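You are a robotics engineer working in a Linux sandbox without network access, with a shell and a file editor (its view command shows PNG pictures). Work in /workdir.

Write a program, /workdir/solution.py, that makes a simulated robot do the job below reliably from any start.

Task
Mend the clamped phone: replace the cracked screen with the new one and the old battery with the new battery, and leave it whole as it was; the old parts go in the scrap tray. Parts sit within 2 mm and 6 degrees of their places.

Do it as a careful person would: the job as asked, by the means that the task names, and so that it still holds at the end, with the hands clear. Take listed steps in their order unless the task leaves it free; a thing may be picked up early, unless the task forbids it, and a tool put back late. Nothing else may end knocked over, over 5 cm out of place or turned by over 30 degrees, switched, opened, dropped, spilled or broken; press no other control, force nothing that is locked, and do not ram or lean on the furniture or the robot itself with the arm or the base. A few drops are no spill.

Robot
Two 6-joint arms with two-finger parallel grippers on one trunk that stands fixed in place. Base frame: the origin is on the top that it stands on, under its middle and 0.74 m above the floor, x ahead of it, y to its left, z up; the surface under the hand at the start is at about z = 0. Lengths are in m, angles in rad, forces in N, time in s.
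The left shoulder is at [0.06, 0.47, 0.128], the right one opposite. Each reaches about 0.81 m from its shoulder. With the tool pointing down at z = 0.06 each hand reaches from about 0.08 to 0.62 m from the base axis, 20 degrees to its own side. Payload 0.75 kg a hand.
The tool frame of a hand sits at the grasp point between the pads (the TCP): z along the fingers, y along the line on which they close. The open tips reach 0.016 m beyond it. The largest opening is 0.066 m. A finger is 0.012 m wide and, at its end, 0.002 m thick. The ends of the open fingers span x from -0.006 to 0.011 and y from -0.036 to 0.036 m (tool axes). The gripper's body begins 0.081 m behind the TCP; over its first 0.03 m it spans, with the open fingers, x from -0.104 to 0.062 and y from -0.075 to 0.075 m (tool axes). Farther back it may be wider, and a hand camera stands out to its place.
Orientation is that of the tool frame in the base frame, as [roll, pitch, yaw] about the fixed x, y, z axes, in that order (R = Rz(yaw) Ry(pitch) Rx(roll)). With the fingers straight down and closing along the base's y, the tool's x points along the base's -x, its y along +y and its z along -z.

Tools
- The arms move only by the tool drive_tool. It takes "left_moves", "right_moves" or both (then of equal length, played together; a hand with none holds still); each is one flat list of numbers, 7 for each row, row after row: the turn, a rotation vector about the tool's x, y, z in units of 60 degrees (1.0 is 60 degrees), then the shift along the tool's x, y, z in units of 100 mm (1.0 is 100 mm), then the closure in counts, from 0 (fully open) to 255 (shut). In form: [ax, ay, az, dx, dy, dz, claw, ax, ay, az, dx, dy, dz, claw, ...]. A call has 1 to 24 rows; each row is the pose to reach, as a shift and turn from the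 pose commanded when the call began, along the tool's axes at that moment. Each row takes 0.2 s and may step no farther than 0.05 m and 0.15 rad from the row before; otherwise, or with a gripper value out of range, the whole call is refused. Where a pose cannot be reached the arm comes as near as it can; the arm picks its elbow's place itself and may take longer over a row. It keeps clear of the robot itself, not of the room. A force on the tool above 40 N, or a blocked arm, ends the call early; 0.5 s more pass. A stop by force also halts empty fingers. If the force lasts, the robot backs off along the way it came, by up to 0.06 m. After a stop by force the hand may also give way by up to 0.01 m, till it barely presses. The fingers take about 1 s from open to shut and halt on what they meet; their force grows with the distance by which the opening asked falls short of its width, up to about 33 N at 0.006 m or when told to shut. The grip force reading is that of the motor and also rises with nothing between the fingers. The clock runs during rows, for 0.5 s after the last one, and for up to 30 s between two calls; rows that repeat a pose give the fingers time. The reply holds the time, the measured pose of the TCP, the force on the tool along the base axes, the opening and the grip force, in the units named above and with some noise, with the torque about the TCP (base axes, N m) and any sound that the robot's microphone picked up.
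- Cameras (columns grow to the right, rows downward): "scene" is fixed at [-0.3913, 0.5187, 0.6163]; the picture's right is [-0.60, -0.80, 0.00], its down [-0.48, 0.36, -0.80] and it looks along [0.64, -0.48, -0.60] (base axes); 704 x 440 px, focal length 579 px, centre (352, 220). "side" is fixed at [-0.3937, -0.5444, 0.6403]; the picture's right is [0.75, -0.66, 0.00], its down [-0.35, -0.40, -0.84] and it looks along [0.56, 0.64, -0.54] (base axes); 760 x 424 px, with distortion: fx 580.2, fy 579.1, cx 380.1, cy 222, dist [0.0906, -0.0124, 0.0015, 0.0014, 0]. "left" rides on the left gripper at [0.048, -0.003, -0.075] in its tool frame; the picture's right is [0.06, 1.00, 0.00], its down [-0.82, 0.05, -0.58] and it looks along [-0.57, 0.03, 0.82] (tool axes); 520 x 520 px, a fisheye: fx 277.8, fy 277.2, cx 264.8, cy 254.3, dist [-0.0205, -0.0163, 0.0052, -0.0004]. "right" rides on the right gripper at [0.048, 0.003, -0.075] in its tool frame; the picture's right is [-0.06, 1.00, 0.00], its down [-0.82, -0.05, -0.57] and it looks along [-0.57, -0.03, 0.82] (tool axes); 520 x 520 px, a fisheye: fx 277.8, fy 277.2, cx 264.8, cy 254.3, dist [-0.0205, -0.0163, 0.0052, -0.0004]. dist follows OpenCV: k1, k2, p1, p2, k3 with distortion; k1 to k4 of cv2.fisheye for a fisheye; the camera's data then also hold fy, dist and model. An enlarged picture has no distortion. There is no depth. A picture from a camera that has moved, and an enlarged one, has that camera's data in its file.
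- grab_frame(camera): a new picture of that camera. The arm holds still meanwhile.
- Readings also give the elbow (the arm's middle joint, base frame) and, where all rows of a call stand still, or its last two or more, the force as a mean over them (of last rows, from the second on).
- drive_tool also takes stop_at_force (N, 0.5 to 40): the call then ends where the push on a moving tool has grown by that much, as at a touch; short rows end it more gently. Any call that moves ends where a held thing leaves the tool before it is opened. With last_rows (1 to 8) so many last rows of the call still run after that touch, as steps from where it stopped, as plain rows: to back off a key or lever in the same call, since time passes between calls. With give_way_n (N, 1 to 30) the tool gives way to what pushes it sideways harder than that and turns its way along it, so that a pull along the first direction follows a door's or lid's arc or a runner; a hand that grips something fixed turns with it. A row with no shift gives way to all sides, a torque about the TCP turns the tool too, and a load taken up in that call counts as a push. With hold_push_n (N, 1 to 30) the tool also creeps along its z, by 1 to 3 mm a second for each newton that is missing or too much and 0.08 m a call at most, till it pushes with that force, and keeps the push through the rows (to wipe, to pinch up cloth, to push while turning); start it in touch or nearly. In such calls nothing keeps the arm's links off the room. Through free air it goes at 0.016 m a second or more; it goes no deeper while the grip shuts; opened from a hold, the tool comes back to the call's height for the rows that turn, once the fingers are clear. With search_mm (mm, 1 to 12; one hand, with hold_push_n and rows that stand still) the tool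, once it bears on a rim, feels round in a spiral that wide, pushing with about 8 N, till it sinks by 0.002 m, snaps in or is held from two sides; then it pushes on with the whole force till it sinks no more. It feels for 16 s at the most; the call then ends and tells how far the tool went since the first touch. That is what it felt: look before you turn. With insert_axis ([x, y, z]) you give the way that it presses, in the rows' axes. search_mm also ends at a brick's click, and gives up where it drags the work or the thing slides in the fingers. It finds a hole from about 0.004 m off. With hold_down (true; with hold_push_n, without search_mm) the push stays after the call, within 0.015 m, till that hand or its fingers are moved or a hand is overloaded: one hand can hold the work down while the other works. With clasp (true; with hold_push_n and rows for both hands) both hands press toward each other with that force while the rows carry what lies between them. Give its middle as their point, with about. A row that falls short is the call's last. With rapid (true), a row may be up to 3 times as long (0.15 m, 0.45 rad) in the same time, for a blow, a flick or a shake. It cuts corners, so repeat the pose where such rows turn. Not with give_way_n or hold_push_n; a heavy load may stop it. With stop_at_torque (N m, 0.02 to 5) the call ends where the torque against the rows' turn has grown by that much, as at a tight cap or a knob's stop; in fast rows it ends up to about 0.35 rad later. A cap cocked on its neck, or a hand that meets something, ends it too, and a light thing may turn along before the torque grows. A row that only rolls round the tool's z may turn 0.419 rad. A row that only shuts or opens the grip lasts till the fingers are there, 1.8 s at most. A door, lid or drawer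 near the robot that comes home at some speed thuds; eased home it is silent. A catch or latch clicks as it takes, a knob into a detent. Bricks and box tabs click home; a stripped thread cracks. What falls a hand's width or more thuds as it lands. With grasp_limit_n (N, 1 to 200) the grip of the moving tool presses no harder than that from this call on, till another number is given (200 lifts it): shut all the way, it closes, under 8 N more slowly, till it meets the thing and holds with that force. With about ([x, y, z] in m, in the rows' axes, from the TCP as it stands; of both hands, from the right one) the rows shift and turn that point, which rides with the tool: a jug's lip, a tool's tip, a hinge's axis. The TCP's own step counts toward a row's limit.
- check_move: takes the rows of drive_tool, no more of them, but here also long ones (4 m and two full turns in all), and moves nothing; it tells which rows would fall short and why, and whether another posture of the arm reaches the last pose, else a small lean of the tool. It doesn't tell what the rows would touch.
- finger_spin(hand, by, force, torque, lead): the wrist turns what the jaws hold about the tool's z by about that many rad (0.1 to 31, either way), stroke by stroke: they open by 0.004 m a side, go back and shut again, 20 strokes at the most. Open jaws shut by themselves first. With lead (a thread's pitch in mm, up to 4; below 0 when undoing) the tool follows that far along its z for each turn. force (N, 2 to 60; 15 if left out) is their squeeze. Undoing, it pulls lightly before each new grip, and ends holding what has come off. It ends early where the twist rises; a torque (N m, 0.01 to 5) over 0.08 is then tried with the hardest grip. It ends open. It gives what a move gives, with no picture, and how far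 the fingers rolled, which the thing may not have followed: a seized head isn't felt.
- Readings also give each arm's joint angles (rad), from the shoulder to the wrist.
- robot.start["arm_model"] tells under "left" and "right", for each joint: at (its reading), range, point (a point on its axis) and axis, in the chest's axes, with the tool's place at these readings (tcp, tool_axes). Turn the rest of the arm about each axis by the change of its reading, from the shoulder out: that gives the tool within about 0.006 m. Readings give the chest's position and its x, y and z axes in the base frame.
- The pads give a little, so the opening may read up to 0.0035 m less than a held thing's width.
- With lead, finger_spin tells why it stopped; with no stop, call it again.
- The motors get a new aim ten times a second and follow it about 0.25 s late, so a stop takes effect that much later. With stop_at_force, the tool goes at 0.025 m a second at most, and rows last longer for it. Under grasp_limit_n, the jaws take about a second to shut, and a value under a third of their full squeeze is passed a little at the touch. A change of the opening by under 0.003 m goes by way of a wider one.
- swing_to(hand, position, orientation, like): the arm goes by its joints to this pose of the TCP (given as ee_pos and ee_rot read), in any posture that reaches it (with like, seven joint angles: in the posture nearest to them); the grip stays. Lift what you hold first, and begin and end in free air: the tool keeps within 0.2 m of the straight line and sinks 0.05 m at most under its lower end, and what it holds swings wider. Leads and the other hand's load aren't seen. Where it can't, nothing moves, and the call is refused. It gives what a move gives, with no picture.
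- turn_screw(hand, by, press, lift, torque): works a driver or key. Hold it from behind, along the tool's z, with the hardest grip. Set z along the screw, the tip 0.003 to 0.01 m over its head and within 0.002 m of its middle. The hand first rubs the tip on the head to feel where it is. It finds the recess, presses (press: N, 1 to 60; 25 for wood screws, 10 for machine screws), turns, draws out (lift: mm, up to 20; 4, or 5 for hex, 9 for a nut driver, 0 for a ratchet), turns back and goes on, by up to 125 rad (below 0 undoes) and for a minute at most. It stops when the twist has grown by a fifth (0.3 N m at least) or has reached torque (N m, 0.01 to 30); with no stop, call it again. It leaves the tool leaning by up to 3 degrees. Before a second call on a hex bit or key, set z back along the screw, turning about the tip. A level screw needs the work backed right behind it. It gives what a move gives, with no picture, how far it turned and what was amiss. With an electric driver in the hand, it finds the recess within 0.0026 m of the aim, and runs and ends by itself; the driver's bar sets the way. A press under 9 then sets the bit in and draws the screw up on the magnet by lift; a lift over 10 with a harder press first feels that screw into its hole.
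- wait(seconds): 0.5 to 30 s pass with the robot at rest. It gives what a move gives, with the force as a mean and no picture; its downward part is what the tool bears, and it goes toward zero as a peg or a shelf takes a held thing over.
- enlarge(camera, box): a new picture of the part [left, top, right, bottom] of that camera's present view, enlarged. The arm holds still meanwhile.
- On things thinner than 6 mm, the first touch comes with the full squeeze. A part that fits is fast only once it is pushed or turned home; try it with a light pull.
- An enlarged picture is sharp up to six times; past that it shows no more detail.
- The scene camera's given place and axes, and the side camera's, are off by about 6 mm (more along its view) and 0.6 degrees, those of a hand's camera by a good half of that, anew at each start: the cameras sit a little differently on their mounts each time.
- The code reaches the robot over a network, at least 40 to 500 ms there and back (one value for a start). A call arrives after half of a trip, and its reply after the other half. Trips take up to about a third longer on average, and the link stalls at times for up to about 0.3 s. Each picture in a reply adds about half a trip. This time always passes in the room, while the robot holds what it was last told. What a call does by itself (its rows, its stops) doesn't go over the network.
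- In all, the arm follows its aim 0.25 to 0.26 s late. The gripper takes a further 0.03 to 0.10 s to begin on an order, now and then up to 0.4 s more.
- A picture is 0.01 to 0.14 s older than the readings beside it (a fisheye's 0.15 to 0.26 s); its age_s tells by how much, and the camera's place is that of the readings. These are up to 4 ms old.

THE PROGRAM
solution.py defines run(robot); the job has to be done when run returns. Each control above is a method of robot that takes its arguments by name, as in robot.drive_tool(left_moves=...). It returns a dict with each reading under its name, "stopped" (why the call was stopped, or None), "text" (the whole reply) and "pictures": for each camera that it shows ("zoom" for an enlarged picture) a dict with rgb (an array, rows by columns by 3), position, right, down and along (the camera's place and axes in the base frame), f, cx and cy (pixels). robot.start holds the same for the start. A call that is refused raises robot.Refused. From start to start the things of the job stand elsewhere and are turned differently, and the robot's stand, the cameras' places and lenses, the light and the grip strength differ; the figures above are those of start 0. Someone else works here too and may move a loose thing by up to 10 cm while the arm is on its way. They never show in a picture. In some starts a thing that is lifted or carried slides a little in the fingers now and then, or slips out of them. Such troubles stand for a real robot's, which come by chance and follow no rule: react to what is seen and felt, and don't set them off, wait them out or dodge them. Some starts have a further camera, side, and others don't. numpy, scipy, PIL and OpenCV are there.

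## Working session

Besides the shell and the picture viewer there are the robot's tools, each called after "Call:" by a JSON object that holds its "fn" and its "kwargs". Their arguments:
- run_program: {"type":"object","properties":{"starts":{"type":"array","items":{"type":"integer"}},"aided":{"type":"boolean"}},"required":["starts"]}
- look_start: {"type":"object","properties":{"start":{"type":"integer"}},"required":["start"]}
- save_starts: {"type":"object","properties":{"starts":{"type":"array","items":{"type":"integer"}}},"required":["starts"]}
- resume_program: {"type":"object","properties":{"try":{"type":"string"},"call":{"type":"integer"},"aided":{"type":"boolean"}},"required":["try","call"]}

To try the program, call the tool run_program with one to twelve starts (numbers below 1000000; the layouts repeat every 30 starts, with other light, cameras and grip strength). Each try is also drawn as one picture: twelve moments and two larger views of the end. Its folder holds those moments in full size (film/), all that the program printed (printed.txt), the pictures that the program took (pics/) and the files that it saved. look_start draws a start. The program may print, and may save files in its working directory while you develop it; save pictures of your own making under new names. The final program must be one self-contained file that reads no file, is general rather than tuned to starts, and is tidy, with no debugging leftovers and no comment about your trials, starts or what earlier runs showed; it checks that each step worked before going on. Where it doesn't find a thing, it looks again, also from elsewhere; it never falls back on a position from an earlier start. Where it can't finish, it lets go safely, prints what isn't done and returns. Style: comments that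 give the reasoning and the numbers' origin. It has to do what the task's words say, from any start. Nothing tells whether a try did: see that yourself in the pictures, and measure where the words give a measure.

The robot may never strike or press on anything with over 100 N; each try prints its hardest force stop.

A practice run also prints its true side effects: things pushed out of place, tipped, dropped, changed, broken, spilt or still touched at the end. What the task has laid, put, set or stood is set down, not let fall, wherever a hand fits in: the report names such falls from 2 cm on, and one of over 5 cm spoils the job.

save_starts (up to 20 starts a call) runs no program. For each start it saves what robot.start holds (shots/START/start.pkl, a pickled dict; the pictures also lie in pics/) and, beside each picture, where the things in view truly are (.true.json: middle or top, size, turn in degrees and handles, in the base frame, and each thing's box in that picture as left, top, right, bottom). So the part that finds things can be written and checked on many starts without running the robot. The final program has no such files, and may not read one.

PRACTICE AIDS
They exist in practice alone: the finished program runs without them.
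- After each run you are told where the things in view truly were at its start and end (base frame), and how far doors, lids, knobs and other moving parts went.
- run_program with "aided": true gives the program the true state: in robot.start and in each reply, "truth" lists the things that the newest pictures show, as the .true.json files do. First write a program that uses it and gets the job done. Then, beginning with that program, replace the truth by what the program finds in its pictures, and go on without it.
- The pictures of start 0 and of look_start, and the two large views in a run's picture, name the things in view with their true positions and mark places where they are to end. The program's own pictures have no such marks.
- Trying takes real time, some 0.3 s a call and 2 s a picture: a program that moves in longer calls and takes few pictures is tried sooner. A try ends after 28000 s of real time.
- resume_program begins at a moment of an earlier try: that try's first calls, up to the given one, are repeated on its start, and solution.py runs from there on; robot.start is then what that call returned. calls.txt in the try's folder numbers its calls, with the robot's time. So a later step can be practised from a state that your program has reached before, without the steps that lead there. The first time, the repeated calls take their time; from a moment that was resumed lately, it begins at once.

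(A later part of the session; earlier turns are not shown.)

```bash
cd /workdir; cat src/1_geometry.py src/4_hand.py
```

```text
"""Mend the clamped phone.

The cracked screen goes to the scrap tray, the coil plate and the connector bracket are parked on the
bench, and the old battery goes to the tray. Then the new battery, the bracket, the coil plate and the
new screen go in, in the leaflet's order; the last three are pressed till they click.

The arms' readings are off by millimetres and degrees, but they are true over short moves. So each
hand steers by its own camera: it sees the fingers, the part and the clamp in the same picture, and
only the last small step is made on the readings.

Lengths are in mm and angles in rad, except where they go to or come from the robot.
Poses are 4 x 4 matrices.
"""
from contextlib import suppress
from copy import copy
from itertools import cycle, islice, product, takewhile

import cv2
import numpy as np
from scipy.optimize import linprog
from scipy.spatial.transform import Rotation

UP = np.array([0.0, 0.0, 1.0])


class Trouble(Exception):
    """A step did not work; the text says what was seen or felt."""


def score_of(find):
    return find[1]


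def cost_of(option):
    return option[0]


# ---------------------------------------------------------------------------------------- geometry

def turn(vector):
    return Rotation.from_rotvec(vector).as_matrix()


def turn_vector(rotation):
    return Rotation.from_matrix(rotation).as_rotvec()


def rotation_from(axes):
    """The exact rotation nearest to three rounded axes."""
    return Rotation.from_matrix(np.transpose(axes)).as_matrix()


def pose_of(place=(0, 0, 0), rotation=np.eye(3)):
    pose = np.eye(4)
    pose[:3, :3], pose[:3, 3] = rotation, place
    return pose


def inverse(pose):
    return pose_of(-pose[:3, :3].T @ pose[:3, 3], pose[:3, :3].T)


def carry(pose, points):
    """Points given in the pose's frame, in the frame that the pose itself is given in."""
    return np.asarray(points, float) @ pose[:3, :3].T + pose[:3, 3]


def nudged(pose, change):
    """The pose after a shift (first three) and a turn (last three) in its own axes."""
    return pose @ pose_of(change[:3], turn(change[3:]))


def raised(pose, height):
    return pose_of(height * UP) @ pose


def at_height(pose, height):
    return raised(pose, height - pose[2, 3])


def offset(pose, reference):
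    """Shift and turn from the reference to the pose, in the reference's axes."""
    between = inverse(reference) @ pose
    return np.r_[between[:3, 3], turn_vector(between[:3, :3])]


def heading(pose):
    return np.arctan2(pose[1, 0], pose[0, 0])


def tilt(pose):
    return np.arccos(min(1.0, abs(pose[2, 2])))


def half_turned(pose):
    return pose @ np.diag([-1.0, -1.0, 1.0, 1.0])


def facing(pose, reference):
    """The pose or its half turn, whichever faces more like the reference."""
    return pose if pose[:3, 0] @ reference[:3, 0] >= 0 else half_turned(pose)


def apart(pose, other):
    """The distance over the bench."""
    return np.linalg.norm((pose - other)[:2, 3])


def level(pose):
    return pose_of(pose[:3, 3], turn(heading(pose) * UP))


def pointing_down(yaw):
    """The tool's axes with the fingers straight down and the camera's side toward this yaw."""
    return turn(yaw * UP) @ np.diag([1.0, -1.0, -1.0])


def grid(half, cell):
    """Points of the xy plane, a cell apart, out to half in x and y; the rows go along y."""
    x, y = (np.arange(-round(h / cell), round(h / cell) + 1) * cell for h in half)
    return np.stack(np.meshgrid(x, y, [0.0]), axis=-1)[:, :, 0]


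def unit(vectors):
    return vectors / (np.linalg.norm(vectors, axis=-1, keepdims=True) + 1e-12)


# -------------------------------------------------------------------------------------------- arms
# The joints are waist, shoulder, elbow, forearm, wrist and roll. Each is a spring toward its command:
# it sags under the arm's weight, and stops short by its friction on whichever side it comes from.
# The figures were measured by moving each joint to and fro with the tool pointing down.

TURNING = [0, 1, 3, 4, 5, 6]  # their places among the seven readings
STIFFNESS = np.array([43, 265, 227, 10.4, 37, 10.4])  # N m / rad
SAG = np.array([[0, 4.3, -9, 0.7, -0.9, 0.4], [0, -52, 0, 0, 0, 0]]) / 1000  # rad, and rad per m of reach
FRICTION = np.array([[4.0, -3.6, 6.4, 2.0, 1.4, 4.0], [0, 33, 0, 0, 0, 0]]) / 1000
LEAST_STEP = np.array([0.8, 0.5, 0.7, 2.0, 1.0, 3.0]) / 1000  # about 0.3 mm at the tips; finer ones only scatter
STILL = np.zeros(6, int)
EASY_REACH = 565  # pointing down at the bench, the arm is stretched straight at 590 mm from its shoulder
LEAST_BEND = 0.45  # the elbow is straight at 0.2, and from near there it could bend either way
OUTWARD = pointing_down(np.pi)  # the camera looks away from the robot


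class Chain:
    """An arm's links, from the robot's own model of them, ending in the tip frame."""

    def __init__(self, start, side):
        model = {key: np.array(value, float) for key, value in start["arm_model"][side].items()}
        chest = pose_of(1000 * np.array(start["chest position"]), rotation_from(start["chest axes"]))
        self.zero, self.limits = model["at"][TURNING], model["range"][TURNING]
        self.points = carry(chest, 1000 * model["point"][TURNING])
        self.axes = unit(model["axis"][TURNING] @ chest[:3, :3].T)
        self.tip = chest @ pose_of(1000 * model["tcp"], rotation_from(model["tool_axes"])) @ TCP_TO_TIP

    def forward(self, joints):
        """The tip's pose, and its shift and turn per rad of each joint."""
        pose, axes, points = np.eye(4), [], []
        for axis, point, rotation in zip(self.axes, self.points, turn(self.axes * (joints - self.zero)[:, None])):
            axes.append(pose[:3, :3] @ axis)
            points.append(carry(pose, point))
            pose = pose @ pose_of(point - rotation @ point, rotation)
        pose = pose @ self.tip
        return pose, np.vstack([np.cross(axes, pose[:3, 3] - points).T, np.transpose(axes)])

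    def toward(self, pose, joints, cutoff):
        """The joints' step to the pose, without moves that are under cutoff times as effective as the best."""
        now, slopes = self.forward(joints)
        miss = np.r_[(pose - now)[:3, 3], turn_vector(pose[:3, :3] @ now[:3, :3].T)]
        lever = np.repeat([1, 300], 3)  # a turn counts by how far it moves the forearm's other end
        return np.linalg.lstsq(slopes * lever[:, None], miss * lever, rcond=cutoff)[0]

    def backward(self, pose, joints):
        """The joint angles, near the given ones, that put the tip at the pose."""
        joints = np.r_[joints[:2], max(joints[2], LEAST_BEND), joints[3:]]
        for _ in range(40):
            step = self.toward(pose, joints, 0)
            if abs(step).max() < 1e-6:
                return joints + step
            joints = joints + step * min(1, 0.3 / abs(step).max())
        raise Trouble("a place is out of the arm's reach")


class Ear:
    """Listens to the phone's catches, which snap as they take and pop as they let go."""

    snapped = False

    def hear(self, reply):
        heard = str(reply.get("heard", ""))
        self.snapped = (self.snapped or "snap" in heard or "click" in heard) and "pop" not in heard


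class Hand:
    """An arm with its gripper and camera. Poses are those of the tip frame, as they truly are."""

    def __init__(self, robot, side, ear):
        self.robot, self.side, self.ear = robot, side, ear
        self.chain = Chain(robot.start, side)
        self.errors = np.zeros(6)  # the true joint angles minus those read
        self.shortfall = np.zeros((3, 6))  # what each joint needs beyond FRICTION, by its way (0, 1, -1)
        self.claw = 0
        # What the fingers hold, by which grasp, its pose in the tip frame, and where the tip was when they took it.
        self.part, self.grasp, self.hold, self.taken_at = None, None, None, None
        self.corrected_at, self.astray = None, False
        self.read(robot.start)
        self.command = self.joints
        self.mount = inverse(self.tip) @ camera_pose(robot.start["pictures"][side])

    def read(self, reply):
        tcp = pose_of(1000 * np.array(reply[self.side + "_ee_pos"]),
                      Rotation.from_euler("xyz", reply[self.side + "_ee_rot"]).as_matrix())
        # The tool's pose is given more finely than the joint angles, so it refines them as far as it depends on them.
        joints = np.array(reply[self.side + "_joint angles"])[TURNING]
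        self.joints = joints + self.chain.toward(tcp @ TCP_TO_TIP, joints, 0.03)
        self.opening = 1000 * reply[self.side + "_opening"]
        self.ear.hear(reply)
        return reply

    def check_hold(self):
        if self.part and self.opening < self.grasp.width - 6:
            part, self.part = self.part, None
            part.pose, part.lost = self.tip @ self.hold, True
            raise Trouble(f"the {part.name} has left the fingers")

    @property
    def tip(self):
        return self.chain.forward(self.joints + self.errors)[0]

    def reach(self, places):
        """How far over the bench the places are from the shoulder."""
        return np.linalg.norm(np.asarray(places)[..., :2] - self.chain.points[0, :2], axis=-1)

    def room(self, pose):
        """How far the gripper at this pose stays from the robot's mast (33 mm in radius) and the arm's turret (60)."""
        outline = carry(pose, GRIPPER_BODY)[:, :2].astype(np.float32)
        return min(-cv2.pointPolygonTest(outline, axis, True) - radius
                   for axis, radius in (((0, 0), 33), (self.chain.points[0, :2].tolist(), 60)))

    def viewpoint(self, place, aside=0.0):
        """The pose for a look from this place: within easy reach, clear of the robot, swung aside by the waist."""
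        shoulder = self.chain.points[0] * (1, 1, 0)
        reach = min(self.reach(place), EASY_REACH - 0.3 * place[2])
        out = turn(aside / reach * UP) @ unit((place - shoulder) * (1, 1, 0))
        poses = [pose_of(shoulder + reach * out + (ahead, 0, place[2]), OUTWARD) for ahead in range(200, -1, -10)]
        return list(takewhile(lambda pose: self.room(pose) > 40, poses))[-1]

    def joints_for(self, pose):
        """The readings that the arm will give at this pose."""
        joints = self.chain.backward(pose, self.joints + self.errors) - self.errors
        joints[5] = (joints[5] + np.pi) % (2 * np.pi) - np.pi
        if np.any(joints < self.chain.limits[:, 0] + 0.02) or np.any(joints > self.chain.limits[:, 1] - 0.02):
            raise Trouble("a place is beyond the range of the arm's joints")
        return joints

    def within_reach(self, pose):
        """The pose, drawn toward the shoulder if the elbow would be all but straight there."""
        inward = unit((self.chain.points[0] - pose[:3, 3]) * (1, 1, 0))
        for nearer in (pose_of(pull * inward) @ pose for pull in range(0, 20, 2)):
            with suppress(Trouble):
                if self.bend(self.joints_for(nearer)) > LEAST_BEND:
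                    return nearer
        return pose

    def bend(self, joints):
        """The elbow's angle at these readings: as read or as it truly is, whichever is nearer to straight (0.2)."""
        return joints[2] + min(0, self.errors[2])

    def command_for(self, joints, way):
        """The command that brings each joint to rest at its angle when it moves the given way."""
        reach = np.array([1, abs(self.chain.forward(joints)[1][2, 1]) / 1000])
        return joints + reach @ SAG + way * (reach @ FRICTION) + self.shortfall[way, range(6)]

    def tcp_at(self, joints):
        return self.chain.forward(joints)[0] @ inverse(TCP_TO_TIP)

    def swing(self, command):
        """Give the joints this command outright."""
        tcp = self.tcp_at(command)
        self.read(self.robot.swing_to(
            hand=self.side, position=(tcp[:3, 3] / 1000).tolist(), like=np.insert(command, 2, 0).tolist(),
            orientation=Rotation.from_matrix(tcp[:3, :3]).as_euler("xyz").tolist()))
        self.command = command

    def drive(self, commands, stride=45):
        """Go through these commands in rows of at most stride mm and 0.13 rad."""
        rows = [self.command]
        for command in commands:
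            change = offset(self.tcp_at(command), self.tcp_at(rows[-1]))
            count = int(max(np.linalg.norm(change[:3]) / stride, np.linalg.norm(change[3:]) / 0.13)) + 1
            rows.extend(np.linspace(rows[-1], command, count + 1)[1:])
        for first in range(1, len(rows), 24):
            moves = []
            for row in rows[first:first + 24]:
                change = offset(self.tcp_at(row), self.tcp_at(rows[first - 1]))
                moves += [*(change[3:] * 3 / np.pi).tolist(), *(change[:3] / 100).tolist(), self.claw]
            reply = self.read(self.robot.drive_tool(**{self.side + "_moves": moves}))
            self.command = rows[first:first + 24][-1]
            # A row that falls short leaves the robot with another command than the one that was given.
            fault = reply["stopped"] or next((reply[key] for key in reply if "out of reach" in key), None)
            if fault:
                self.relax()  # meanwhile the fingers close if they are empty
            self.check_hold()
            if fault:
                raise Trouble(fault)

    def arrive(self, commands, joints):
        """Drive, give the joints time to follow, and then slacken their springs, or they would creep on."""
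        self.drive(commands + 3 * commands[-1:] + [self.command_for(joints, STILL)])

    def relax(self):
        """Stay here without pushing on anything."""
        self.command = self.command_for(self.joints, STILL)
        with suppress(self.robot.Refused):  # hard by the robot's own body, only rows are taken
            self.swing(self.command)

    def step(self, goal):
        """A short move to the goal. Gives the way each joint went and by how much it fell short."""
        wanted = self.joints_for(goal)
        way = way_of(wanted - self.joints)
        self.arrive([self.command_for(np.where(way, wanted, self.joints), way)], wanted)
        return way, wanted - self.joints

    def is_at(self, goal, half, tolerance):
        """Whether a rectangle around the tip is within tolerance of the goal: across, along and up."""
        along, across, up, roll, pitch, yaw = abs(offset(self.tip, goal))
        misses = across + yaw * half[1], along + yaw * half[0], up + roll * half[0] + pitch * half[1]
        return np.all(np.array(misses) <= tolerance)

    def settle(self, goal, half, tolerance):
        """Step through free air till the goal is met; a step lands within about 0.5 mm."""
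        for _ in range(10):
            if self.is_at(goal, half, tolerance):
                return
            way, short = self.step(goal)
            self.shortfall[way, range(6)] += 0.15 * abs(way) * np.clip(short, -0.006, 0.006)
            self.shortfall = np.clip(self.shortfall, -0.005, 0.005)  # any more is an obstacle, not friction

    def touch_down(self, goal, half, tolerance):
        """Step to a goal where something may be met; the arm is so soft that 1 mm too deep is 1 N."""
        for _ in range(3):
            self.step(goal)
            if self.is_at(goal, half, tolerance):
                return

    def yaw_to(self, goal):
        """The turn about the vertical to the goal, the way round that the waist and roll joints allow."""
        return self.chain.forward(self.joints)[1][5, [0, 5]] @ (self.joints_for(goal) - self.joints)[[0, 5]]

    def glide(self, goal, stride=22):
        """Move along a straight line, stride mm a row."""
        goal = self.within_reach(goal)
        start, yaw = self.tip, self.yaw_to(goal)
        lean = turn_vector(turn(-yaw * UP) @ goal[:3, :3] @ start[:3, :3].T)
        shift = (goal - start)[:3, 3]
        count = int(max(np.linalg.norm(shift) / stride, (abs(yaw) + np.linalg.norm(lean)) / 0.1)) + 1
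        joints, commands = self.joints, []
        for share in np.arange(1, count + 1) / count:
            pose = pose_of(start[:3, 3] + share * shift, turn(share * yaw * UP) @ turn(share * lean) @ start[:3, :3])
            before, joints = joints, self.chain.backward(pose, joints + self.errors) - self.errors
            commands.append(self.command_for(joints, way_of(count * (joints - before))))
        self.arrive(commands, joints)

    def push(self, force):
        """Bear straight down with this force (N).

        A command straight below the tool would also push sideways, as the joints differ in stiffness;
        so each joint's spring is wound up by just the torque that the force needs of it.
        """
        torque = -force * self.chain.forward(self.joints)[1][2] / 1000
        way = np.sign(torque).astype(int) * (0, 1, 1, 0, 0, 0)
        self.drive(3 * [self.command_for(self.joints, way) + torque / STIFFNESS], stride=4)

    def open_to(self, width):
        self.claw = int(round(255 * max(0, 1 - width / FULL_OPENING)))
        self.drive([self.command] * 2)

    def snap(self):
        """A picture from the arm at rest; it is older than the readings, and at times the joints creep on."""
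        for _ in range(5):
            before = self.tip
            self.read(self.robot.wait(seconds=0.5))
            self.check_hold()
            if np.linalg.norm((self.tip - before)[:3, 3]) < 0.2:
                break
        return self.robot.grab_frame(camera=self.side)["pictures"][self.side]

    def look(self, focus=None):
        """A whole view and, where that shows more, an enlarged one of the points in focus."""
        whole = self.snap()
        views = [View(whole, self.tip @ self.mount)]
        if focus is not None:
            pixels = views[0].project(focus)
            box = np.clip(np.r_[pixels.min(axis=0), pixels.max(axis=0)], 0, len(whole["rgb"]) - 1).astype(int)
            if 30 < min(box[2:] - box[:2]) and max(box[2:] - box[:2]) < 330:
                zoom = self.robot.enlarge(camera=self.side, box=box.tolist())["pictures"]["zoom"]
                views.append(View(zoom, views[0].pose @ inverse(camera_pose(whole)) @ camera_pose(zoom)))
        for view in views:
            view.blank_fingers(self.tip, self.opening)
        return views

    def find_fingers(self):
        """Find how the camera sits to the open fingers, which is off by a few mm from what is given."""
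        view, shape = View(self.snap(), self.tip @ self.mount), fingers(FULL_OPENING)
        starts = [slide(view, shape, self.tip @ pose_of(depth * UP), 10) for depth in (-5, 0, 5)]
        poses = [fit([view], shape, start, start, (4, 0.005), (12, 8, 6, 4, 3, 2)) for start in starts]
        scores = [agreement([view], shape, pose) for pose in poses]
        if max(scores) > 0.88:
            self.mount = inverse(poses[np.argmax(scores)]) @ view.pose
        return max(scores) > 0.88

    def correct(self, change, views):
        """Take in that the hand, with its views, is truly at change times its believed pose."""
        self.errors = self.chain.backward(change @ self.tip, self.joints + self.errors) - self.joints
        self.corrected_at, self.astray = self.joints, False
        for view in views:
            view.pose = change @ view.pose

    def has_bearings(self):
        """Whether the arm stands about as it did when last corrected, so that its errors are still the same."""
        return self.corrected_at is not None and abs(self.joints - self.corrected_at).max() < 0.2


def way_of(change):
    return np.where(abs(change) > LEAST_STEP, np.sign(change), 0).astype(int)
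```

```bash
cd /workdir; cat src/2_shapes.py
```

```text
# ------------------------------------------------------------------------------------------ shapes
# A thing is known by its edges. An edge's tone is the way the colour (red, green, blue) changes from
# the shape to its surround; only the sign is relied on, since light and colour cast differ. A fourth
# figure tells how much a change of any other kind counts.

DARK = np.array([1, 1, 1, 0]) / 3
LIGHT = -DARK
ORANGE = np.array([-0.7, 0, 0.7, 0])
BLUE = -ORANGE
GREEN = np.array([0.5, -1, 0.5, 0])
RED = np.array([-0.4, 0.9, 0, 0])  # weighted so that a shadow within the red counts for nothing
SHINY = np.array([0, 0, 0, 0.6])  # bare metal is darker or lighter than its surround by what it mirrors
GREY = DARK + SHINY / 2  # darker than the bench, but lighter than the black battery


class Slab:
    """An upright box with rounded corners; without a tone it only hides what is behind it.

    sides names the edges that show well: x and y the low ones, X and Y the high ones. With solid,
    a wall that faces the camera has the top's colour, so the edge that is seen is its foot.
    A telling slab sets its thing apart from others of the same outline.
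    """

    def __init__(self, x, y, z, tone=None, corner=0.0, sides="xXyY", gap=2.5, solid=False,
                 bevel=0.0, telling=False):
        self.low, self.high = np.transpose([x, y, z]).astype(float)
        self.tone, self.solid, self.bevel, self.telling = tone, solid, bevel, telling
        points, normals = [], []
        margin = max(corner, 0.8)
        for side in sides:
            axis, end = "xy".index(side.lower()), int(side.isupper())
            first, last = (y, x)[axis][0] + margin, (y, x)[axis][1] - margin
            if last - first > 0.2:
                for along in np.linspace(first, last, max(4, round((last - first) / gap))):
                    points.append((x[end], along) if axis == 0 else (along, y[end]))
                    normals.append(np.eye(2)[axis] * (2 * end - 1))
        if corner > 1:
            count = 4 * max(2, round(corner * np.pi / 2 / gap))
            for angle in (np.arange(count) + 0.5) * 2 * np.pi / count:
                out = np.array([np.cos(angle), np.sin(angle)])
                points.append(np.where(out > 0, self.high[:2] - corner, self.low[:2] + corner) + corner * out)
                normals.append(out)
        self.points = np.c_[points, np.full(len(points), self.high[2])]
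        self.normals = np.c_[normals, np.zeros(len(points))]

    def outline(self, eye):
        """Points on the outline as seen from the eye, and the outline's direction at each."""
        points = self.points - self.bevel * (self.normals + UP)
        if self.solid:
            facing = np.sum((eye - points) * self.normals, axis=1) > 0
            points[facing, 2] = self.low[2] + self.bevel
        along = np.cross(UP, self.normals)
        return points + self.bevel * unit(np.cross(along, eye - points)), along

    def spans(self, points):
        """Which points are right above or below the box, or in it."""
        return np.all((self.low[:2] < points[:, :2]) & (points[:, :2] < self.high[:2]), axis=1)

    def depths(self, eye, points, margin):
        """How far behind each point its line of sight meets the box, grown sideways by the margin."""
        rays = points - eye + 1e-9
        grown = np.array([margin, margin, 0])
        one, other = (self.low - grown - eye) / rays, (self.high + grown - eye) / rays
        enter, leave = np.minimum(one, other).max(axis=1), np.maximum(one, other).min(axis=1)
        return np.where(enter < leave, (enter - 1) * np.linalg.norm(rays, axis=1), np.inf)

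    def hides(self, eye, points):
        return self.depths(eye, points, 0.6) < -0.7

    def crowds(self, eye, points, margin):
        """Which points are seen so close to the box's outline that the two edges blur into one."""
        return np.isfinite(self.depths(eye, points, margin)) & np.isinf(self.depths(eye, points, -margin))


class Stroke:
    """A straight edge; as the camera sees it, its shape lies to the left of the way it runs."""

    telling = False

    def __init__(self, start, end, shares):
        self.tone = DARK
        self.points = start + shares[:, None] * (end - start)
        self.along = np.tile(unit(end - start), (len(shares), 1))

    def outline(self, eye):
        return self.points, self.along

    def hides(self, eye, points):
        return np.zeros(len(points), bool)


def disk(x, radius, tone, gap):
    return Slab((x - radius, x + radius), (-radius, radius), (0, 0), tone, radius, gap=gap, telling=True)


class Thing:
    """A rigid thing: its shapes, half of its width and length, and where it is believed to be.

    top is the usual height of its frame above the bench when it lies about, and solids are the slabs
    that it is made of. A lost thing has to be searched for; its pose only tells where it was last.
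    """

    def __init__(self, name, shapes, half=(0, 0), top=0.0, symmetric=False, solids=None):
        self.name, self.shapes, self.half, self.top, self.symmetric = name, shapes, np.array(half), top, symmetric
        self.solids = solids or shapes
        self.pose, self.lost, self.fixed = None, True, False

    def corners(self, margin=0.0):
        """Where the corners of the top are, moved outward by the margin."""
        return carry(self.pose, [(x, y, 0) for x in (-1, 1) for y in (-1, 1)] * np.r_[self.half + margin, 0])

    def starts(self, view, guess, others):
        """The poses to fit from, for an outline that was found as if it lay level."""
        return [guess]

    def may_be_at(self, view, pose, others):
        """Whether a pose that fits the edges makes sense otherwise too."""
        return True


class Grasp:
    """A way to take a part: the tip frame in the part's frame, level with its top, and the width between the pads.

    A square grasp closes across the part's width with the fingers normal to it, as it takes to lay the
    part in. Other grasps only serve to move it; they may meet one side higher than the other, by rise.
    """

    def __init__(self, pose, width, square, rise=0.0):
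        self.pose, self.width, self.square, self.rise = pose, width, square, rise
        self.opening = min(FULL_OPENING, width + 6)  # the phone's rim leaves no room for more

    def is_like(self, other):
        return apart(self.pose, other.pose) < 10 and abs(self.width - other.width) < 3


class Part(Thing):
    """A flat part. Its first shape is its body, and its frame is at the middle of that body's top.

    seat is that frame's place in the clamp's frame, and hover how far above it the part is clear of
    its guides. bite is how far the fingertips reach down its sides: as far as they can without catching
    what is under it, since a shallow grip squeezes the part out. leeway is how far from its middle it
    may be held and still be laid in.
    An old part has the outline of its new twin. They differ by a badge, a patch of colour on the new
    one: its tone, half of its width and length, and the places along y where it may be. At least a
    fifth of the part's face is darker than shade (1 is white), whatever it mirrors.
    """

    def __init__(self, name, shapes, thickness, bite, seat, hover, leeway=0, clicks=True, symmetric=False,
                 badge=None, new=False, shade=1.0):
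        super().__init__(name, shapes, shapes[0].high[:2], thickness + 4, symmetric, shapes[:1])
        self.thickness, self.bite, self.seat, self.hover, self.clicks = thickness, bite, pose_of(seat), hover, clicks
        self.leeway, self.badge, self.new, self.shade = leeway, badge, new, shade
        self.underside = grid(self.half - 2, 1.5).reshape(-1, 3) - thickness * UP
        self.failed = []  # the grasps that have not worked where it now lies

    def square_grasps(self):
        return [Grasp(pose_of((0, along, 0), pointing_down(yaw)), 2 * self.half[0], True)
                for along in range(-self.leeway, self.leeway + 1, 6) for yaw in (np.pi / 2, -np.pi / 2)]

    def upright_grasps(self):
        """Grasps with the fingers straight down: across the part's width and, if that is short, its length.

        Across a slope of over 20 degrees the closing fingers would turn the part on its back.
        """
        grasps = []
        for axis in (0, 1):
            across, run, normal = self.pose[:3, axis], self.pose[:3, 1 - axis], self.pose[:3, 2]
            if 2 * self.half[axis] > FULL_OPENING - 5 or abs(across[2]) > np.sin(np.radians(20)):
                continue
            closing = unit(np.cross(UP, run))
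            width = 2 * self.half[axis] * abs(across @ closing) + self.thickness * abs(normal @ closing)
            rise = 2 * self.half[axis] * abs(across[2])
            middle = self.pose[:3, 3] - self.thickness / 2 * (normal @ closing) * closing - rise / 2 * UP
            for share, way in product(np.linspace(-1, 1, 9), (1, -1)):
                place = middle + share * (self.half[1 - axis] - 6) * run
                tip = pose_of(place, pointing_down(np.arctan2(way * run[1], way * run[0])))
                grasps.append(Grasp(inverse(self.pose) @ tip, width, False, rise + 6 * abs(run[2])))
        return grasps

    def grasps(self):
        return self.square_grasps() + ([] if self.fixed else self.upright_grasps())

    def gaps(self, pose, others):
        """How far the underside's points would be above their ground, at this pose."""
        points = carry(pose, self.underside)
        return points[:, 2] - ground(others, points)

    def headroom(self, points, others):
        """How far these points can sink before they meet something other than the part."""
        # Where a good share of the part seems sunk into its ground, heights are seen too low by that much.
        return (points[:, 2] - ground(others, points)).min() - min(0, np.percentile(self.gaps(self.pose, others), 20))

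    def free_depth(self, grasp, others):
        """How far the open fingers can get down the part's sides."""
        if self.fixed:
            return self.bite
        return min(self.bite, self.headroom(carry(self.pose @ grasp.pose, finger_points(grasp.opening)), others))

    def way_out(self, others):
        """The least shift over the bench that lets the part rise freely; it may lie tucked under the phone."""
        points = carry(self.pose, grid(self.half + 2, 1.5).reshape(-1, 3))
        for reach, angle in product(range(0, 24, 3), np.arange(8) * np.pi / 4):
            shift = turn(angle * UP) @ (reach, 0, 0)
            if self.fixed or np.all(ground(others, points + shift) < points[:, 2] + 5):
                return shift
        return np.zeros(3)

    def shoves(self, others):
        """Pushes along the part's axes that run it into nothing, shortest first.

        Gives for each the shift, the poses that the shut tips may begin from, and those for a firm grip after it.
        """
        moved = copy(self)
        for reach, axis, way in product((15, 30, 45, 60, 80, 100), (1, 0), (1, -1)):
            shift = way * reach * unit(self.pose[:3, axis] * (1, 1, 0))
            moved.pose = pose_of(shift) @ self.pose
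            before, after = (self.gaps(pose, others) for pose in (self.pose, moved.pose))
            if np.mean(after < np.minimum(before, 0) - 3) > 0.03:
                continue
            back = way * min((way * shape.points[:, axis]).min() for shape in self.shapes)
            rear, starts = carry(self.pose, back * np.eye(3)[axis]), []
            for side, lean in product((1, -1), (0, MAST_LEAN)):
                rotation = pointing_down(np.arctan2(side * shift[0], -side * shift[1])) @ turn((0, lean, 0))
                start = pose_of(rear - 8 * unit(shift), rotation)
                swept = np.vstack([carry(start, finger_points(0)) + share * shift for share in np.linspace(0, 1, 9)])
                start = raised(start, -self.headroom(swept, others))
                if start[2, 3] - 6 * lean < rear[2] - 2.5:  # the tips' lower corner meets the part's side
                    starts.append(start)
            yield shift, starts, [moved.pose @ grasp.pose for grasp in moved.grasps()
                                  if starts and moved.free_depth(grasp, others) > FIRM_DEPTH]

    def resting(self, pose, others):
        """The pose that the part settles to from this place and heading: the lowest over what is under it."""
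        flat = at_height(level(pose), 0)
        plane = np.c_[np.ones(len(self.underside)), self.underside[:, :2]]
        heights = ground(others, carry(flat, self.underside))
        middle, by_x, by_y = linprog([1, 0, 0], -plane, -heights, bounds=(None, None)).x
        return flat @ pose_of(middle * UP, turn(np.arctan([by_y, -by_x, 0]))) @ pose_of(self.thickness * UP)

    def starts(self, view, guess, others):
        eye, pose = view.pose[:3, 3], guess
        for _ in range(2):  # at another height the same outline is elsewhere on the line of sight
            pose = self.resting(pose, others)
            pose[:3, 3] = eye + (guess[:3, 3] - eye) * (pose[2, 3] - eye[2]) / (guess[2, 3] - eye[2])
        return [guess, pose] if tilt(pose) > 0.05 else [guess]

    def may_be_at(self, view, pose, others):
        points = carry(pose, self.underside)
        heights = ground(others, points)
        if np.mean((heights > 0) & (heights > points[:, 2] + 7)) > 0.03:  # it would be inside something
            return False
        if np.percentile(view.plan(pose, self.half - 2, 2)[0].mean(axis=2), 20) > self.shade:
            return False
        if self.badge is None:
            return True
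        tone, half, places = self.badge
        tint = max(np.median(view.plan(pose @ pose_of((0, y, 0)), half, 1)[0] @ -tone[:3]) for y in places)
        return (tint > 0.07) == self.new  # half of a badge's tint in poor light


def ground(things, points):
    """How high the things stand at each point's place; the bench is at 0."""
    heights = np.zeros(len(points))
    for thing in things:
        local = carry(inverse(thing.pose), points)
        for solid in thing.solids:
            heights = np.maximum(heights, solid.spans(local) * (points[:, 2] - local[:, 2] + solid.high[2]))
    return heights


# The things' measures were taken from enlarged pictures, fitted over many views to about 0.1 mm.
# In every frame x runs across the phone, y toward its circuit board and z up.

def clamp():
    """The clamp with the closed phone in it; the frame is on the bench under the phone's middle."""
    solids = [
        Slab((-39.9, 39.9), (-98, 98), (0, 6), DARK, gap=4, solid=True, bevel=1),  # foot plate
        Slab((-19.85, 19.85), (67.2, 78.8), (6, 22.7), ORANGE, 0.5, "xXY", 1.5, bevel=0.6, telling=True),  # jaws
        Slab((-19.85, 19.85), (-78.8, -67.2), (6, 22.7), ORANGE, 0.5, "xXy", 1.5, bevel=0.6, telling=True),
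        Slab((-8, 8), (-95, -84), (6, 23)),  # the clamp's knob
        Slab((-30, 30), (-66, 66), (6, 21)),  # the body and its rim
        Slab((28.5, 30), (-66, 66), (21, 23)), Slab((-30, -28.5), (-66, 66), (21, 23)),
        Slab((-30, 30), (64.5, 66), (21, 26)), Slab((-30, 30), (-66, -64.5), (21, 26)),
    ]
    lid = Slab((-29.8, 29.8), (-66, 66), (21, 29.2))  # the screen, which can hide the foot plate's far edge
    return Thing("clamp", solids + [lid], (40, 98), symmetric=True, solids=solids)


def inside_shapes():
    """What is fixed inside the phone."""
    return [
        Slab((23.05, 26.4), (-49, 27), (21.1, 21.1), ORANGE, sides="xX", gap=3),  # flat cable
        Slab((-26.4, 26.4), (28, 64), (21.1, 22.7), DARK, sides="y", solid=True),  # circuit board
        Slab((-23.8, -8.1), (47.1, 60.8), (22.7, 24.2), LIGHT, gap=1.5),  # its shield
        Slab((-26.5, 26.5), (-64, -50.8), (21.1, 23.6), DARK, sides="Y", solid=True),  # speaker box
        Slab((-4.3, 4.3), (-64, -55.2), (24.8, 24.8), LIGHT, sides="xXY", gap=1),  # charging port
    ]


def screen(name, new):
    """The new screen has a green sticker at the end that goes over the circuit board."""
    shapes = [Slab((-29.8, 29.8), (-66, 66), (-5.5, 0), DARK, 6.7, gap=3, solid=True, bevel=0.3)]
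    if new:
        shapes.append(Slab((-8, 8), (53, 62), (0, 0), GREEN, gap=1.5, telling=True))
    return Part(name, shapes, thickness=5.2, bite=4.2, seat=(0, 0, 29.2), hover=5.5, leeway=54,
                symmetric=not new, badge=(GREEN, (6, 3), (-57.5, 57.5)), new=new, shade=0.15)


def battery(name, new):
    """The new battery is blue and the old one black; the tab goes toward the circuit board."""
    cell = Slab((-17, 17), (-36, 36), (-4, 0), BLUE if new else DARK, 2.3, gap=2, bevel=0.2)
    tab = Slab((-4.45, 4.45), (36, 48.9), (-0.8, -0.3), ORANGE, sides="xXY", gap=1.2, telling=True)
    return Part(name, [cell, tab], thickness=4, bite=4, seat=(0, -11, 25), hover=3.3, leeway=0 if new else 24,
                clicks=False, badge=(BLUE, (14, 32), (0,)), new=new)


def coil():
    plate = Slab((-21.3, 21.3), (-27, 27), (-4, 0), GREY, 0.8, gap=2)
    winding = [disk(0, 17.85, ORANGE, 2.5), disk(0, 6.45, BLUE, 2)]
    return Part("coil plate", [plate, *winding], thickness=4, bite=4, seat=(0, -11, 26.9), hover=2, symmetric=True)


def bracket():
    plate = Slab((-14.8, 14.8), (-6.85, 6.85), (-4, 0), SHINY, gap=1.5)
    holes = [disk(x, 1.25, DARK, 0.6) for x in (-11, 11)]
    return Part("bracket", [plate, *holes], thickness=4, bite=4, seat=(0, 35, 26.7), hover=2, symmetric=True)


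def tray():
    """The frame is at the middle of the rim, which is 20 mm above the floor."""
    walls = [Slab(x, y, (-24, 0)) for x, y in (((-75, -70), (-90, 90)), ((70, 75), (-90, 90)),
                                               ((-75, 75), (-90, -85)), ((-75, 75), (85, 90)))]
    return Thing("scrap tray", [Slab((-75, 75), (-90, 90), (-20, 0), RED, 12, gap=5)], (75, 90), 24, True,
                 [Slab((-70, 70), (-85, 85), (-24, -20)), *walls])


# The tip frame has the tool's axes and lies midway between the ends of the fingertips.
TCP_TO_TIP = pose_of((4.3, 0, 16))
FULL_OPENING = 66.0
FIRM_DEPTH = 2.8  # tips that reach less far down a part's sides may squeeze it out
MAST_LEAN = 0.35  # leaning back by this, the tips get 35 mm nearer to the robot's mast, and the rear mount stays high
# A finger's outline as the hand's camera sees it, in the tip frame with y from the pad's face:
# the near root, the two corners of the tip and the far root.
FINGER = np.array([(12.91, 20.66, -42), (5.18, -0.07, 0.04), (-5.1, -0.26, -0.43), (-21.59, 4.44, -45)])
# The gripper's outline round its camera, the ends of its rail and its rear mount, from the robot's description.
GRIPPER_BODY = np.array([(x, y * side, -97) for side in (1, -1)
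                         for x, y in ((58, 12), (35, 75), (-28, 75), (-108, 22))[::side]])


def finger_points(opening):
    """Points all round the open fingers, with 1 mm to spare; from its 2 x 10 mm end a finger widens as FINGER does."""
    return np.array([(x, side * (opening / 2 + y), -h) for h in np.arange(0, 27, 1.5) for side in (1, -1)
                     for x in (6.2 + 0.18 * h, 0, -6.1 - 0.37 * h) for y in (-1, 1, 3 + 0.45 * h)])


def finger_corners(opening, side):
    return (FINGER + (0, opening / 2, 0)) * (1, side, 1)


def fingers(opening):
    strokes = []
    for side in (1, -1):
        corners = finger_corners(opening, side)
        for k, (first, last, count) in enumerate(((0, 0.93, 14), (0.2, 0.8, 8), (0.04, 1, 16))):
            shares = np.linspace(first, last, count)
            start, end = corners[k], corners[k + 1]
            strokes.append(Stroke(start, end, shares) if side > 0 else Stroke(end, start, 1 - shares))
    return Thing("fingers", strokes)
```

```bash
cd /workdir; cat dev/hooks.py; cat dev/k2.py; cat dev/brief.sh; cat dev/log.sh; cat dev/drop.py
```

```text
# ======================================================================== DEV HOOKS (not in the final)
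import pickle, traceback, time as _time
np.set_printoptions(precision=2, suppress=True, linewidth=190)
DEV = dict(calls=0, time=0, truth={}, pics=0, log=[], last=None)
def say(*a):
    with open('dev.txt', 'a') as f: print('[%3d %5.1f]' % (DEV['calls'], DEV['time']), *a, file=f)
    if a[0].startswith(('STOPPED', 'END')): print(DEV['calls'], *a)
def deg(e): return '%s %s' % (np.round(e[:3], 2), np.round(np.degrees(e[3:]), 1))
class Spy:
    def __init__(s, robot): s._r = robot; s.start = robot.start; s.Refused = robot.Refused
    def __getattr__(s, name):
        def call(**kw):
            r = getattr(s._r, name)(**kw); DEV['calls'] += 1; DEV['time'] = r.get('time_s', DEV['time'])
            if 'right_ee_pos' in r: DEV['last'] = r
            for t in r.get('truth', []) or []:
                if 'centre' in t: DEV['truth'][t['name']] = t
            if r.get('heard'): say('HEARD', r['heard'])
            if r.get('stopped'): say('STOPPED', r['stopped'])
            DEV['log'].append((DEV['calls'], name, kw, {k: v for k, v in r.items() if k not in ('pictures', 'text', 'truth')}))
            return r
        return call
def draw_dev(view, thing, pose, covers):
    im = np.ascontiguousarray((255 * view.light[:, :, ::-1] ** (0.7 / 2.2) * np.where(view.clear, 1, .75)[..., None]).astype(np.uint8))
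    if pose is not None:
        e = Edges(view, thing, pose, covers).seek(2)
        for a, m, w in zip(e.pixels, e.misses(pose), e.strength):
            cv2.circle(im, tuple(int(round(v * 16)) for v in a), 14, (0, 255, 0) if abs(m) < 1.2 and w > .2 else (0, 0, 255), -1, cv2.LINE_AA, 4)
    return im
SIGHTS = []
def TRUE_NAME(thing): return {'bracket': 'connector bracket'}.get(thing.name, thing.name)
_vi, _vb = View.__init__, View.blank_fingers
def _view_init(self, picture, pose): _vi(self, picture, pose); self.key = (list(picture['position']), picture['f'], picture['cx'], float(picture['rgb'][::16, ::16].sum())); self.blank = None
def _view_blank(self, tip, opening): _vb(self, tip, opening); self.blank = (inverse(self.pose) @ tip, opening)
View.__init__, View.blank_fingers = _view_init, _view_blank
def record(kind, views, thing, expected, pose, score, covers):
    SIGHTS.append(dict(kind=kind, call=DEV['calls'], name=thing.name, poses=[v.pose.copy() for v in views], keys=[v.key for v in views], blanks=[v.blank for v in views], args=DEV.get('args'), inside=len(JOB.clamp.solids) > len(clamp().solids), expected=expected, pose=pose, score=score, covers=[(c.name, c.pose.copy()) for c in covers], shapes=len(thing.shapes), truth=DEV['truth'].get(TRUE_NAME(thing))))
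    if OPT.get('draw', 1) and (score < OPT.get('draw_below', 2)):
        cv2.imwrite('o%04d_%s.jpg' % (DEV['calls'], thing.name.replace(' ', '_')), np.hstack([draw_dev(v, thing, pose, covers) for v in views]))
_follow = follow
def follow(views, thing, expected, spread, covers=()):
    DEV['args'] = spread
    pose, score = _follow(views, thing, expected, spread, covers)
    say('   follow %-14s %.2f' % (thing.name, score), 'moved', deg(offset(pose, expected)), ('in clamp ' + deg(offset(pose, JOB.clamp.pose))) if thing is not JOB.clamp and JOB.clamp.pose is not None else '')
    record('follow', views, thing, expected, pose, score, covers)
    return pose, score
_search = search
def search(view, thing, place, radius, covers=(), yaw=None):
    DEV['args'] = (place, radius)
    pose, score = _search(view, thing, place, radius, covers, yaw)
    say('   search %-14s %.2f' % (thing.name, score), None if pose is None else (pose[:3, 3].round(1), round(np.degrees(heading(pose)), 1), round(np.degrees(tilt(pose)), 1)), DEV['truth'].get(TRUE_NAME(thing), {}).get('centre'))
    record('search', [view], thing, None, pose, score, covers)
    return pose, score
_jointly = search_jointly
def search_jointly(views, thing, *a):
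    pose, score = _jointly(views, thing, *a)
    say('   JOINT  %-14s %.2f' % (thing.name, score), None if pose is None else (pose[:3, 3].round(1), round(np.degrees(heading(pose)), 1), round(np.degrees(tilt(pose)), 1)), [DEV['truth'].get(TRUE_NAME(thing), {}).get(k) for k in ('centre', 'yaw', 'tilt')])
    return pose, score
def wrap(cls, name, after):
    old = getattr(cls, name)
    def new(self, *a, **kw):
        c = DEV['calls']; out = old(self, *a, **kw); after(self, DEV['calls'] - c, out, *a, **kw); return out
    setattr(cls, name, new)
def force(h): return DEV['last'][h.side + '_contact_force']
wrap(Hand, 'settle', lambda h, n, out, goal, *a: n and say('  settle', h.side, n, deg(offset(h.tip, goal))))
wrap(Hand, 'touch_down', lambda h, n, out, goal, *a: say('  touch', h.side, n, deg(offset(h.tip, goal))))
wrap(Hand, 'glide', lambda h, n, out, goal, *a, **k: say('  glide', h.side, goal[:3, 3].round(0), 'j6 %.2f' % h.joints[5], deg(offset(h.tip, goal))))
wrap(Hand, 'push', lambda h, n, out, f, *g: say('  push', f, 'tip', deg(offset(h.tip, JOB.clamp.pose))[:24], force(h), h.opening))
wrap(Hand, 'open_to', lambda h, n, out, w: say('  open', h.side, w, '->', round(h.opening, 1), DEV['last'][h.side + '_grasp_force']))
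wrap(Hand, 'find_fingers', lambda h, n, out: say('  fingers', h.side, out, h.mount[:3, 3].round(1)))
wrap(Job, 'choose_grasp', lambda j, n, out, part, *a: say(' grasp', part.name, out[0].side, 'square' if out[1].square else 'UPRIGHT', 'at %s width %.1f rise %.1f depth %.1f' % (out[1].pose[:2, 3].round(), out[1].width, out[1].rise, part.free_depth(out[1], j.others(part)))))
wrap(Job, 'sight', lambda j, n, out, hand, thing, *a, **k: thing is hand.part and say('   hold', deg(offset(hand.hold, inverse(hand.grasp.pose)))))
wrap(Hand, 'step', lambda h, n, out, goal: OPT.get('steps') and say('    step', deg(offset(h.tip, goal))))
wrap(Job, 'choose_shove', lambda j, n, out, o: say('  SHOVE', out and (out[0].side, out[1][:3, 3].round(1), round(np.degrees(heading(out[1]))), round(np.degrees(tilt(out[1]))), out[2].round())))
wrap(Part, 'way_out', lambda j, n, out, o: out.any() and say('  WAYOUT', out))
wrap(Job, 'off_seat', lambda j, n, out, part: say('   off_seat %.2f' % out))
def things(job): return [job.clamp, job.tray] + job.parts
def state(job):
    return dict(calls=DEV['calls'], start={k: v for k, v in job.right.robot.start.items()}, things={t.name: {k: v for k, v in t.__dict__.items() if k in ('pose', 'top', 'lost', 'fixed')} for t in things(job)}, inside=len(job.clamp.solids) > len(clamp().solids),
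                job={k: v for k, v in job.__dict__.items() if isinstance(v, (dict, int, float, str, set))},
                hands={h.side: dict({k: v for k, v in h.__dict__.items() if k not in ('robot', 'chain', 'part', 'ear', 'grasp')}, part=h.part and h.part.name) for h in job.hands})
def restore(spy, file):
    S = pickle.load(open(file, 'rb')); now = spy.start; spy.start = S['start']; job = Job(spy); DEV['calls'] = S['calls']; DEV['last'] = now
    named = {t.name: t for t in things(job)}
    for n, d in S['things'].items(): named[n].lost = d['pose'] is None; named[n].__dict__.update(d); named[n].fixed = d.get('fixed', d.get('seated') or n == 'clamp')
    if job.clamp.fixed: job.clamp.shapes = job.clamp.solids
    if S['inside']: job.clamp.shapes += inside_shapes()
    job.__dict__.update(S['job'])
    for h in job.hands:
        d = S['hands'][h.side]; h.__dict__.update(d); h.part = named.get(d['part'])
    return job
_steps = Job.steps
def steps(self):
    out = []
    for k, (name, step) in enumerate(_steps(self)):
        if k < OPT.get('first', 0) or k > OPT.get('last', 99): continue
        def go(k=k, name=name, step=step):
            DEV['step'] = k; say('==== STEP', k, name); pickle.dump(state(self), open('state%d_%d.pkl' % (k, DEV['calls']), 'wb'))
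            try: step()
            except Trouble as t: say('!!!! TROUBLE', t); raise
            say('   errors', [(h.errors * 1e3).round(0) for h in self.hands], 'shortfall', [(h.shortfall[1:] * 1e3).round(1).tolist() for h in self.hands])
        out.append((name, go))
    return out
Job.steps = steps
_run, _Job = run, Job
def run(robot):
    global JOB, Job
    spy = Spy(robot); t0 = _time.process_time()
    if OPT.get('auto'):
        import glob, os, re
        def distance(file):
            S = pickle.load(open(file, 'rb'))
            return sum(abs(S['hands'][k]['joints'] - np.array(spy.start[k + '_joint angles'])[TURNING]).sum() for k in ('left', 'right'))
        OPT['state'] = min(('/workdir/runs/%s.pkl' % n for n in OPT['auto']), key=distance)
        OPT['first'] = int(re.search(r'state(\d+)_', OPT['state']).group(1)); OPT['first'] = OPT['from99'] if OPT['first'] == 99 else OPT['first']; OPT['last'] = OPT['first'] + OPT.get('more', 0)
        print(OPT['state'], distance(OPT['state']))
    JOB = restore(spy, OPT['state']) if OPT.get('state') else _Job(spy)
    Job = lambda robot: JOB
    try: (OPT.get('main') or _run)(spy)
    except Exception as e: print('CRASH', repr(e), [f.name for f in traceback.extract_tb(e.__traceback__)][2:]); say('CRASH', traceback.format_exc())
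    finally:
        pickle.dump(dict(log=DEV['log'], sights=SIGHTS), open('log.pkl', 'wb')); pickle.dump(state(JOB), open('state99_%d.pkl' % DEV['calls'], 'wb'))
        say('END cpu %.0f' % (_time.process_time() - t0))
import sys,time,pickle,os
os.chdir('/tmp')
src=open('/workdir/solution.py').read()
exec(src.replace("def say(*a):","def say(*a):\n    return"))
class R: Refused=Exception
S=pickle.load(open('/workdir/runs/056_start72/state8_367.pkl','rb'))
class Fake:
    Refused=KeyError; start=S['start']
spy=Fake(); job=JOB=restore(spy,'/workdir/runs/056_start72/state8_367.pkl')
job.clamp.pose[0,3]+=float(sys.argv[1])
job.shove=lambda p: False
rng=np.random.default_rng(1)
for part in (job.coil,job.bracket,job.new_battery,job.new_screen):
    keep=part.pose,part.fixed,part.lost
    n=0;res=[]
    while n<25:
        r,phi,yaw=rng.uniform(50,110),rng.uniform(-1.6,1.6),rng.choice([0,0,rng.uniform(0,3.14)])
        part.pose=pose_of((r*np.cos(phi),r*np.sin(phi),part.thickness),turn(yaw*UP)); part.fixed=False; part.failed=[]
        pts=carry(part.pose,part.underside)
        if np.hypot(*pts[:,:2].T).min()<46 or part.gaps(part.pose,job.others(part)).min()<-1: continue
        n+=1; t=time.time()
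        try:
            h,g=job.choose_grasp(part,(job.clamp.pose@part.seat,)); out='grasp %s %s room %.0f'%(h.side,g.square,h.room(part.pose@g.pose))
        except Trouble:
            c=job.choose_shove(part); out='SHOVE %s %s tilt %.0f %s'%(c[0].side,c[1][:3,3].round(1),np.degrees(tilt(c[1])),c[2].round()) if c else 'NOTHING'
        res.append(out[:5])
        if not out.startswith('grasp'): print(part.name,part.pose[:2,3].round(),round(np.degrees(yaw)),out,'%.1fs'%(time.time()-t))
    print(part.name,{k:res.count(k) for k in set(res)})
    part.pose,part.fixed,part.lost=keep
#!/bin/sh
# brief.sh RUN : per start, the sounds, troubles, holds, seats
for d in /workdir/runs/$1*; do echo "== $(basename $d)"; grep -h 'FORCED\|JOINT\|HEARD\|TROUBLE\|off_seat\|STEP\|CRASH' $d/dev.txt | sed 's/^\[ *\([0-9]*\) *[0-9.]*\] */\1:/; s/==== STEP \([0-9]*\).*/\n S\1/; s/HEARD //; s/off_seat /o/; s/!!!! TROUBLE/!!/' | tr '\n' ' ' | sed 's/[0-9]*:  S/ | S/g'; echo; done
#!/bin/sh
# log.sh RUN [from-call] [to-call]
f=$(ls -d /workdir/runs/$1/dev.txt /workdir/runs/$1*/dev.txt 2>/dev/null | head -1)
[ -f /workdir/runs/$1/dev.txt ] && f=/workdir/runs/$1/dev.txt
grep '^\[' $f | sed 's/np.float64//g; s/array//g; s/  */ /g; s/\[ /[/g; s/ \]/]/g; s/\.\([] ]\)/\1/g' | awk -v a=${2:-0} -v b=${3:-99999} '{c=substr($1,2)+0; if (c>=a && c<=b) print}'

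# ---- forced drops (dev only)
import random
_spy_get = Spy.__getattr__
DROPS = dict(count={}, rng=None)
def _dropping(s, name):
    call = _spy_get(s, name)
    if name != 'drive_tool': return call
    def drive(**kw):
        (key, moves), = [(k, v) for k, v in kw.items() if k.endswith('_moves')]
        hand = JOB.left if key.startswith('left') else JOB.right
        if DROPS['rng'] is None: DROPS['rng'] = random.Random(int(1e4 * s.start['left_ee_pos'][0]) + OPT.get('seed', 0))
        rows = np.reshape(moves, (-1, 7)).copy(); rng = DROPS['rng']
        if hand.part and np.linalg.norm(rows[-1, 3:5]) > 0.3 and rows[0, 6] == 255:
            tag = (DEV.get('step'), hand.part.name)
            tcp = hand.tcp_at(hand.command)
            places = carry(inverse(JOB.clamp.pose) @ tcp, 100 * rows[:-4, 3:6])
            near = [k for k, p in enumerate(places) if abs(p[0]) < 75 and abs(p[1]) < 190]
            if DROPS['count'].get(tag, 0) < OPT.get('drops', 1) and near:
                DROPS['count'][tag] = DROPS['count'].get(tag, 0) + 1
                k = rng.choice(near)
                # stop at a random point of that row, and open there
                rows = rows[:k + 1]; before = rows[-2] if k else np.r_[np.zeros(6), 255]
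                rows[-1, :6] = before[:6] + rng.random() * (rows[-1, :6] - before[:6])
                last = rows[-1].copy(); last[6] = int(255 * max(0, 1 - (hand.grasp.opening + 8) / 66))
                if k and rng.random() < 0.7:  # on the move
                    last[:6] += rows[-2, :6] - (rows[-3, :6] if k > 1 else 0)
                rows = np.vstack([rows, last, last, last])[:24]
                flat = rows.ravel().tolist()
                for i in range(6, len(flat), 7): flat[i] = int(flat[i])
                call(**{key: flat})
                r = dict(call(**{key: [0, 0, 0, 0, 0, -0.1, int(last[6])] * 2 + [0, 0, 0, 0, 0, -0.1, 255] * 3})); r['stopped'] = 'forced drop'
                say('FORCED', hand.part.name, places[k].round())
                return r
        return call(**kw)
    return drive
Spy.__getattr__ = _dropping
_search_near = Job.search_near
def search_near(self, thing, pose):
    if OPT.get('extra') and DEV.get('seen_drop') != sum(DROPS['count'].values()):
        DEV['seen_drop'] = sum(DROPS['count'].values()); last = thing.pose[:2, 3]
        for ahead, aside, height in OPT['extra']:
            view = self.view_from(self.nearer(thing.pose), (np.clip(last[0] + ahead, 60, 420), last[1] + aside, height))
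            DEV['args'] = thing.pose.copy(); record('extra', [view], thing, thing.pose, None, 2, self.others(thing))
        t = DEV['truth'].get(thing.name if thing.name != 'bracket' else 'connector bracket', {})
        say('FELL', thing.name, t.get('centre') and (1000 * np.array(t['centre']) - np.array(PHONE())).round(), t.get('yaw'), t.get('tilt'))
    _search_near(self, thing, pose)
Job.search_near = search_near
def PHONE():
    p = JOB.clamp.pose[:3, 3]
    return [193 + 50 * round((p[0] - 193) / 50), 10 + 50 * round((p[1] - 10) / 50), 0]
```

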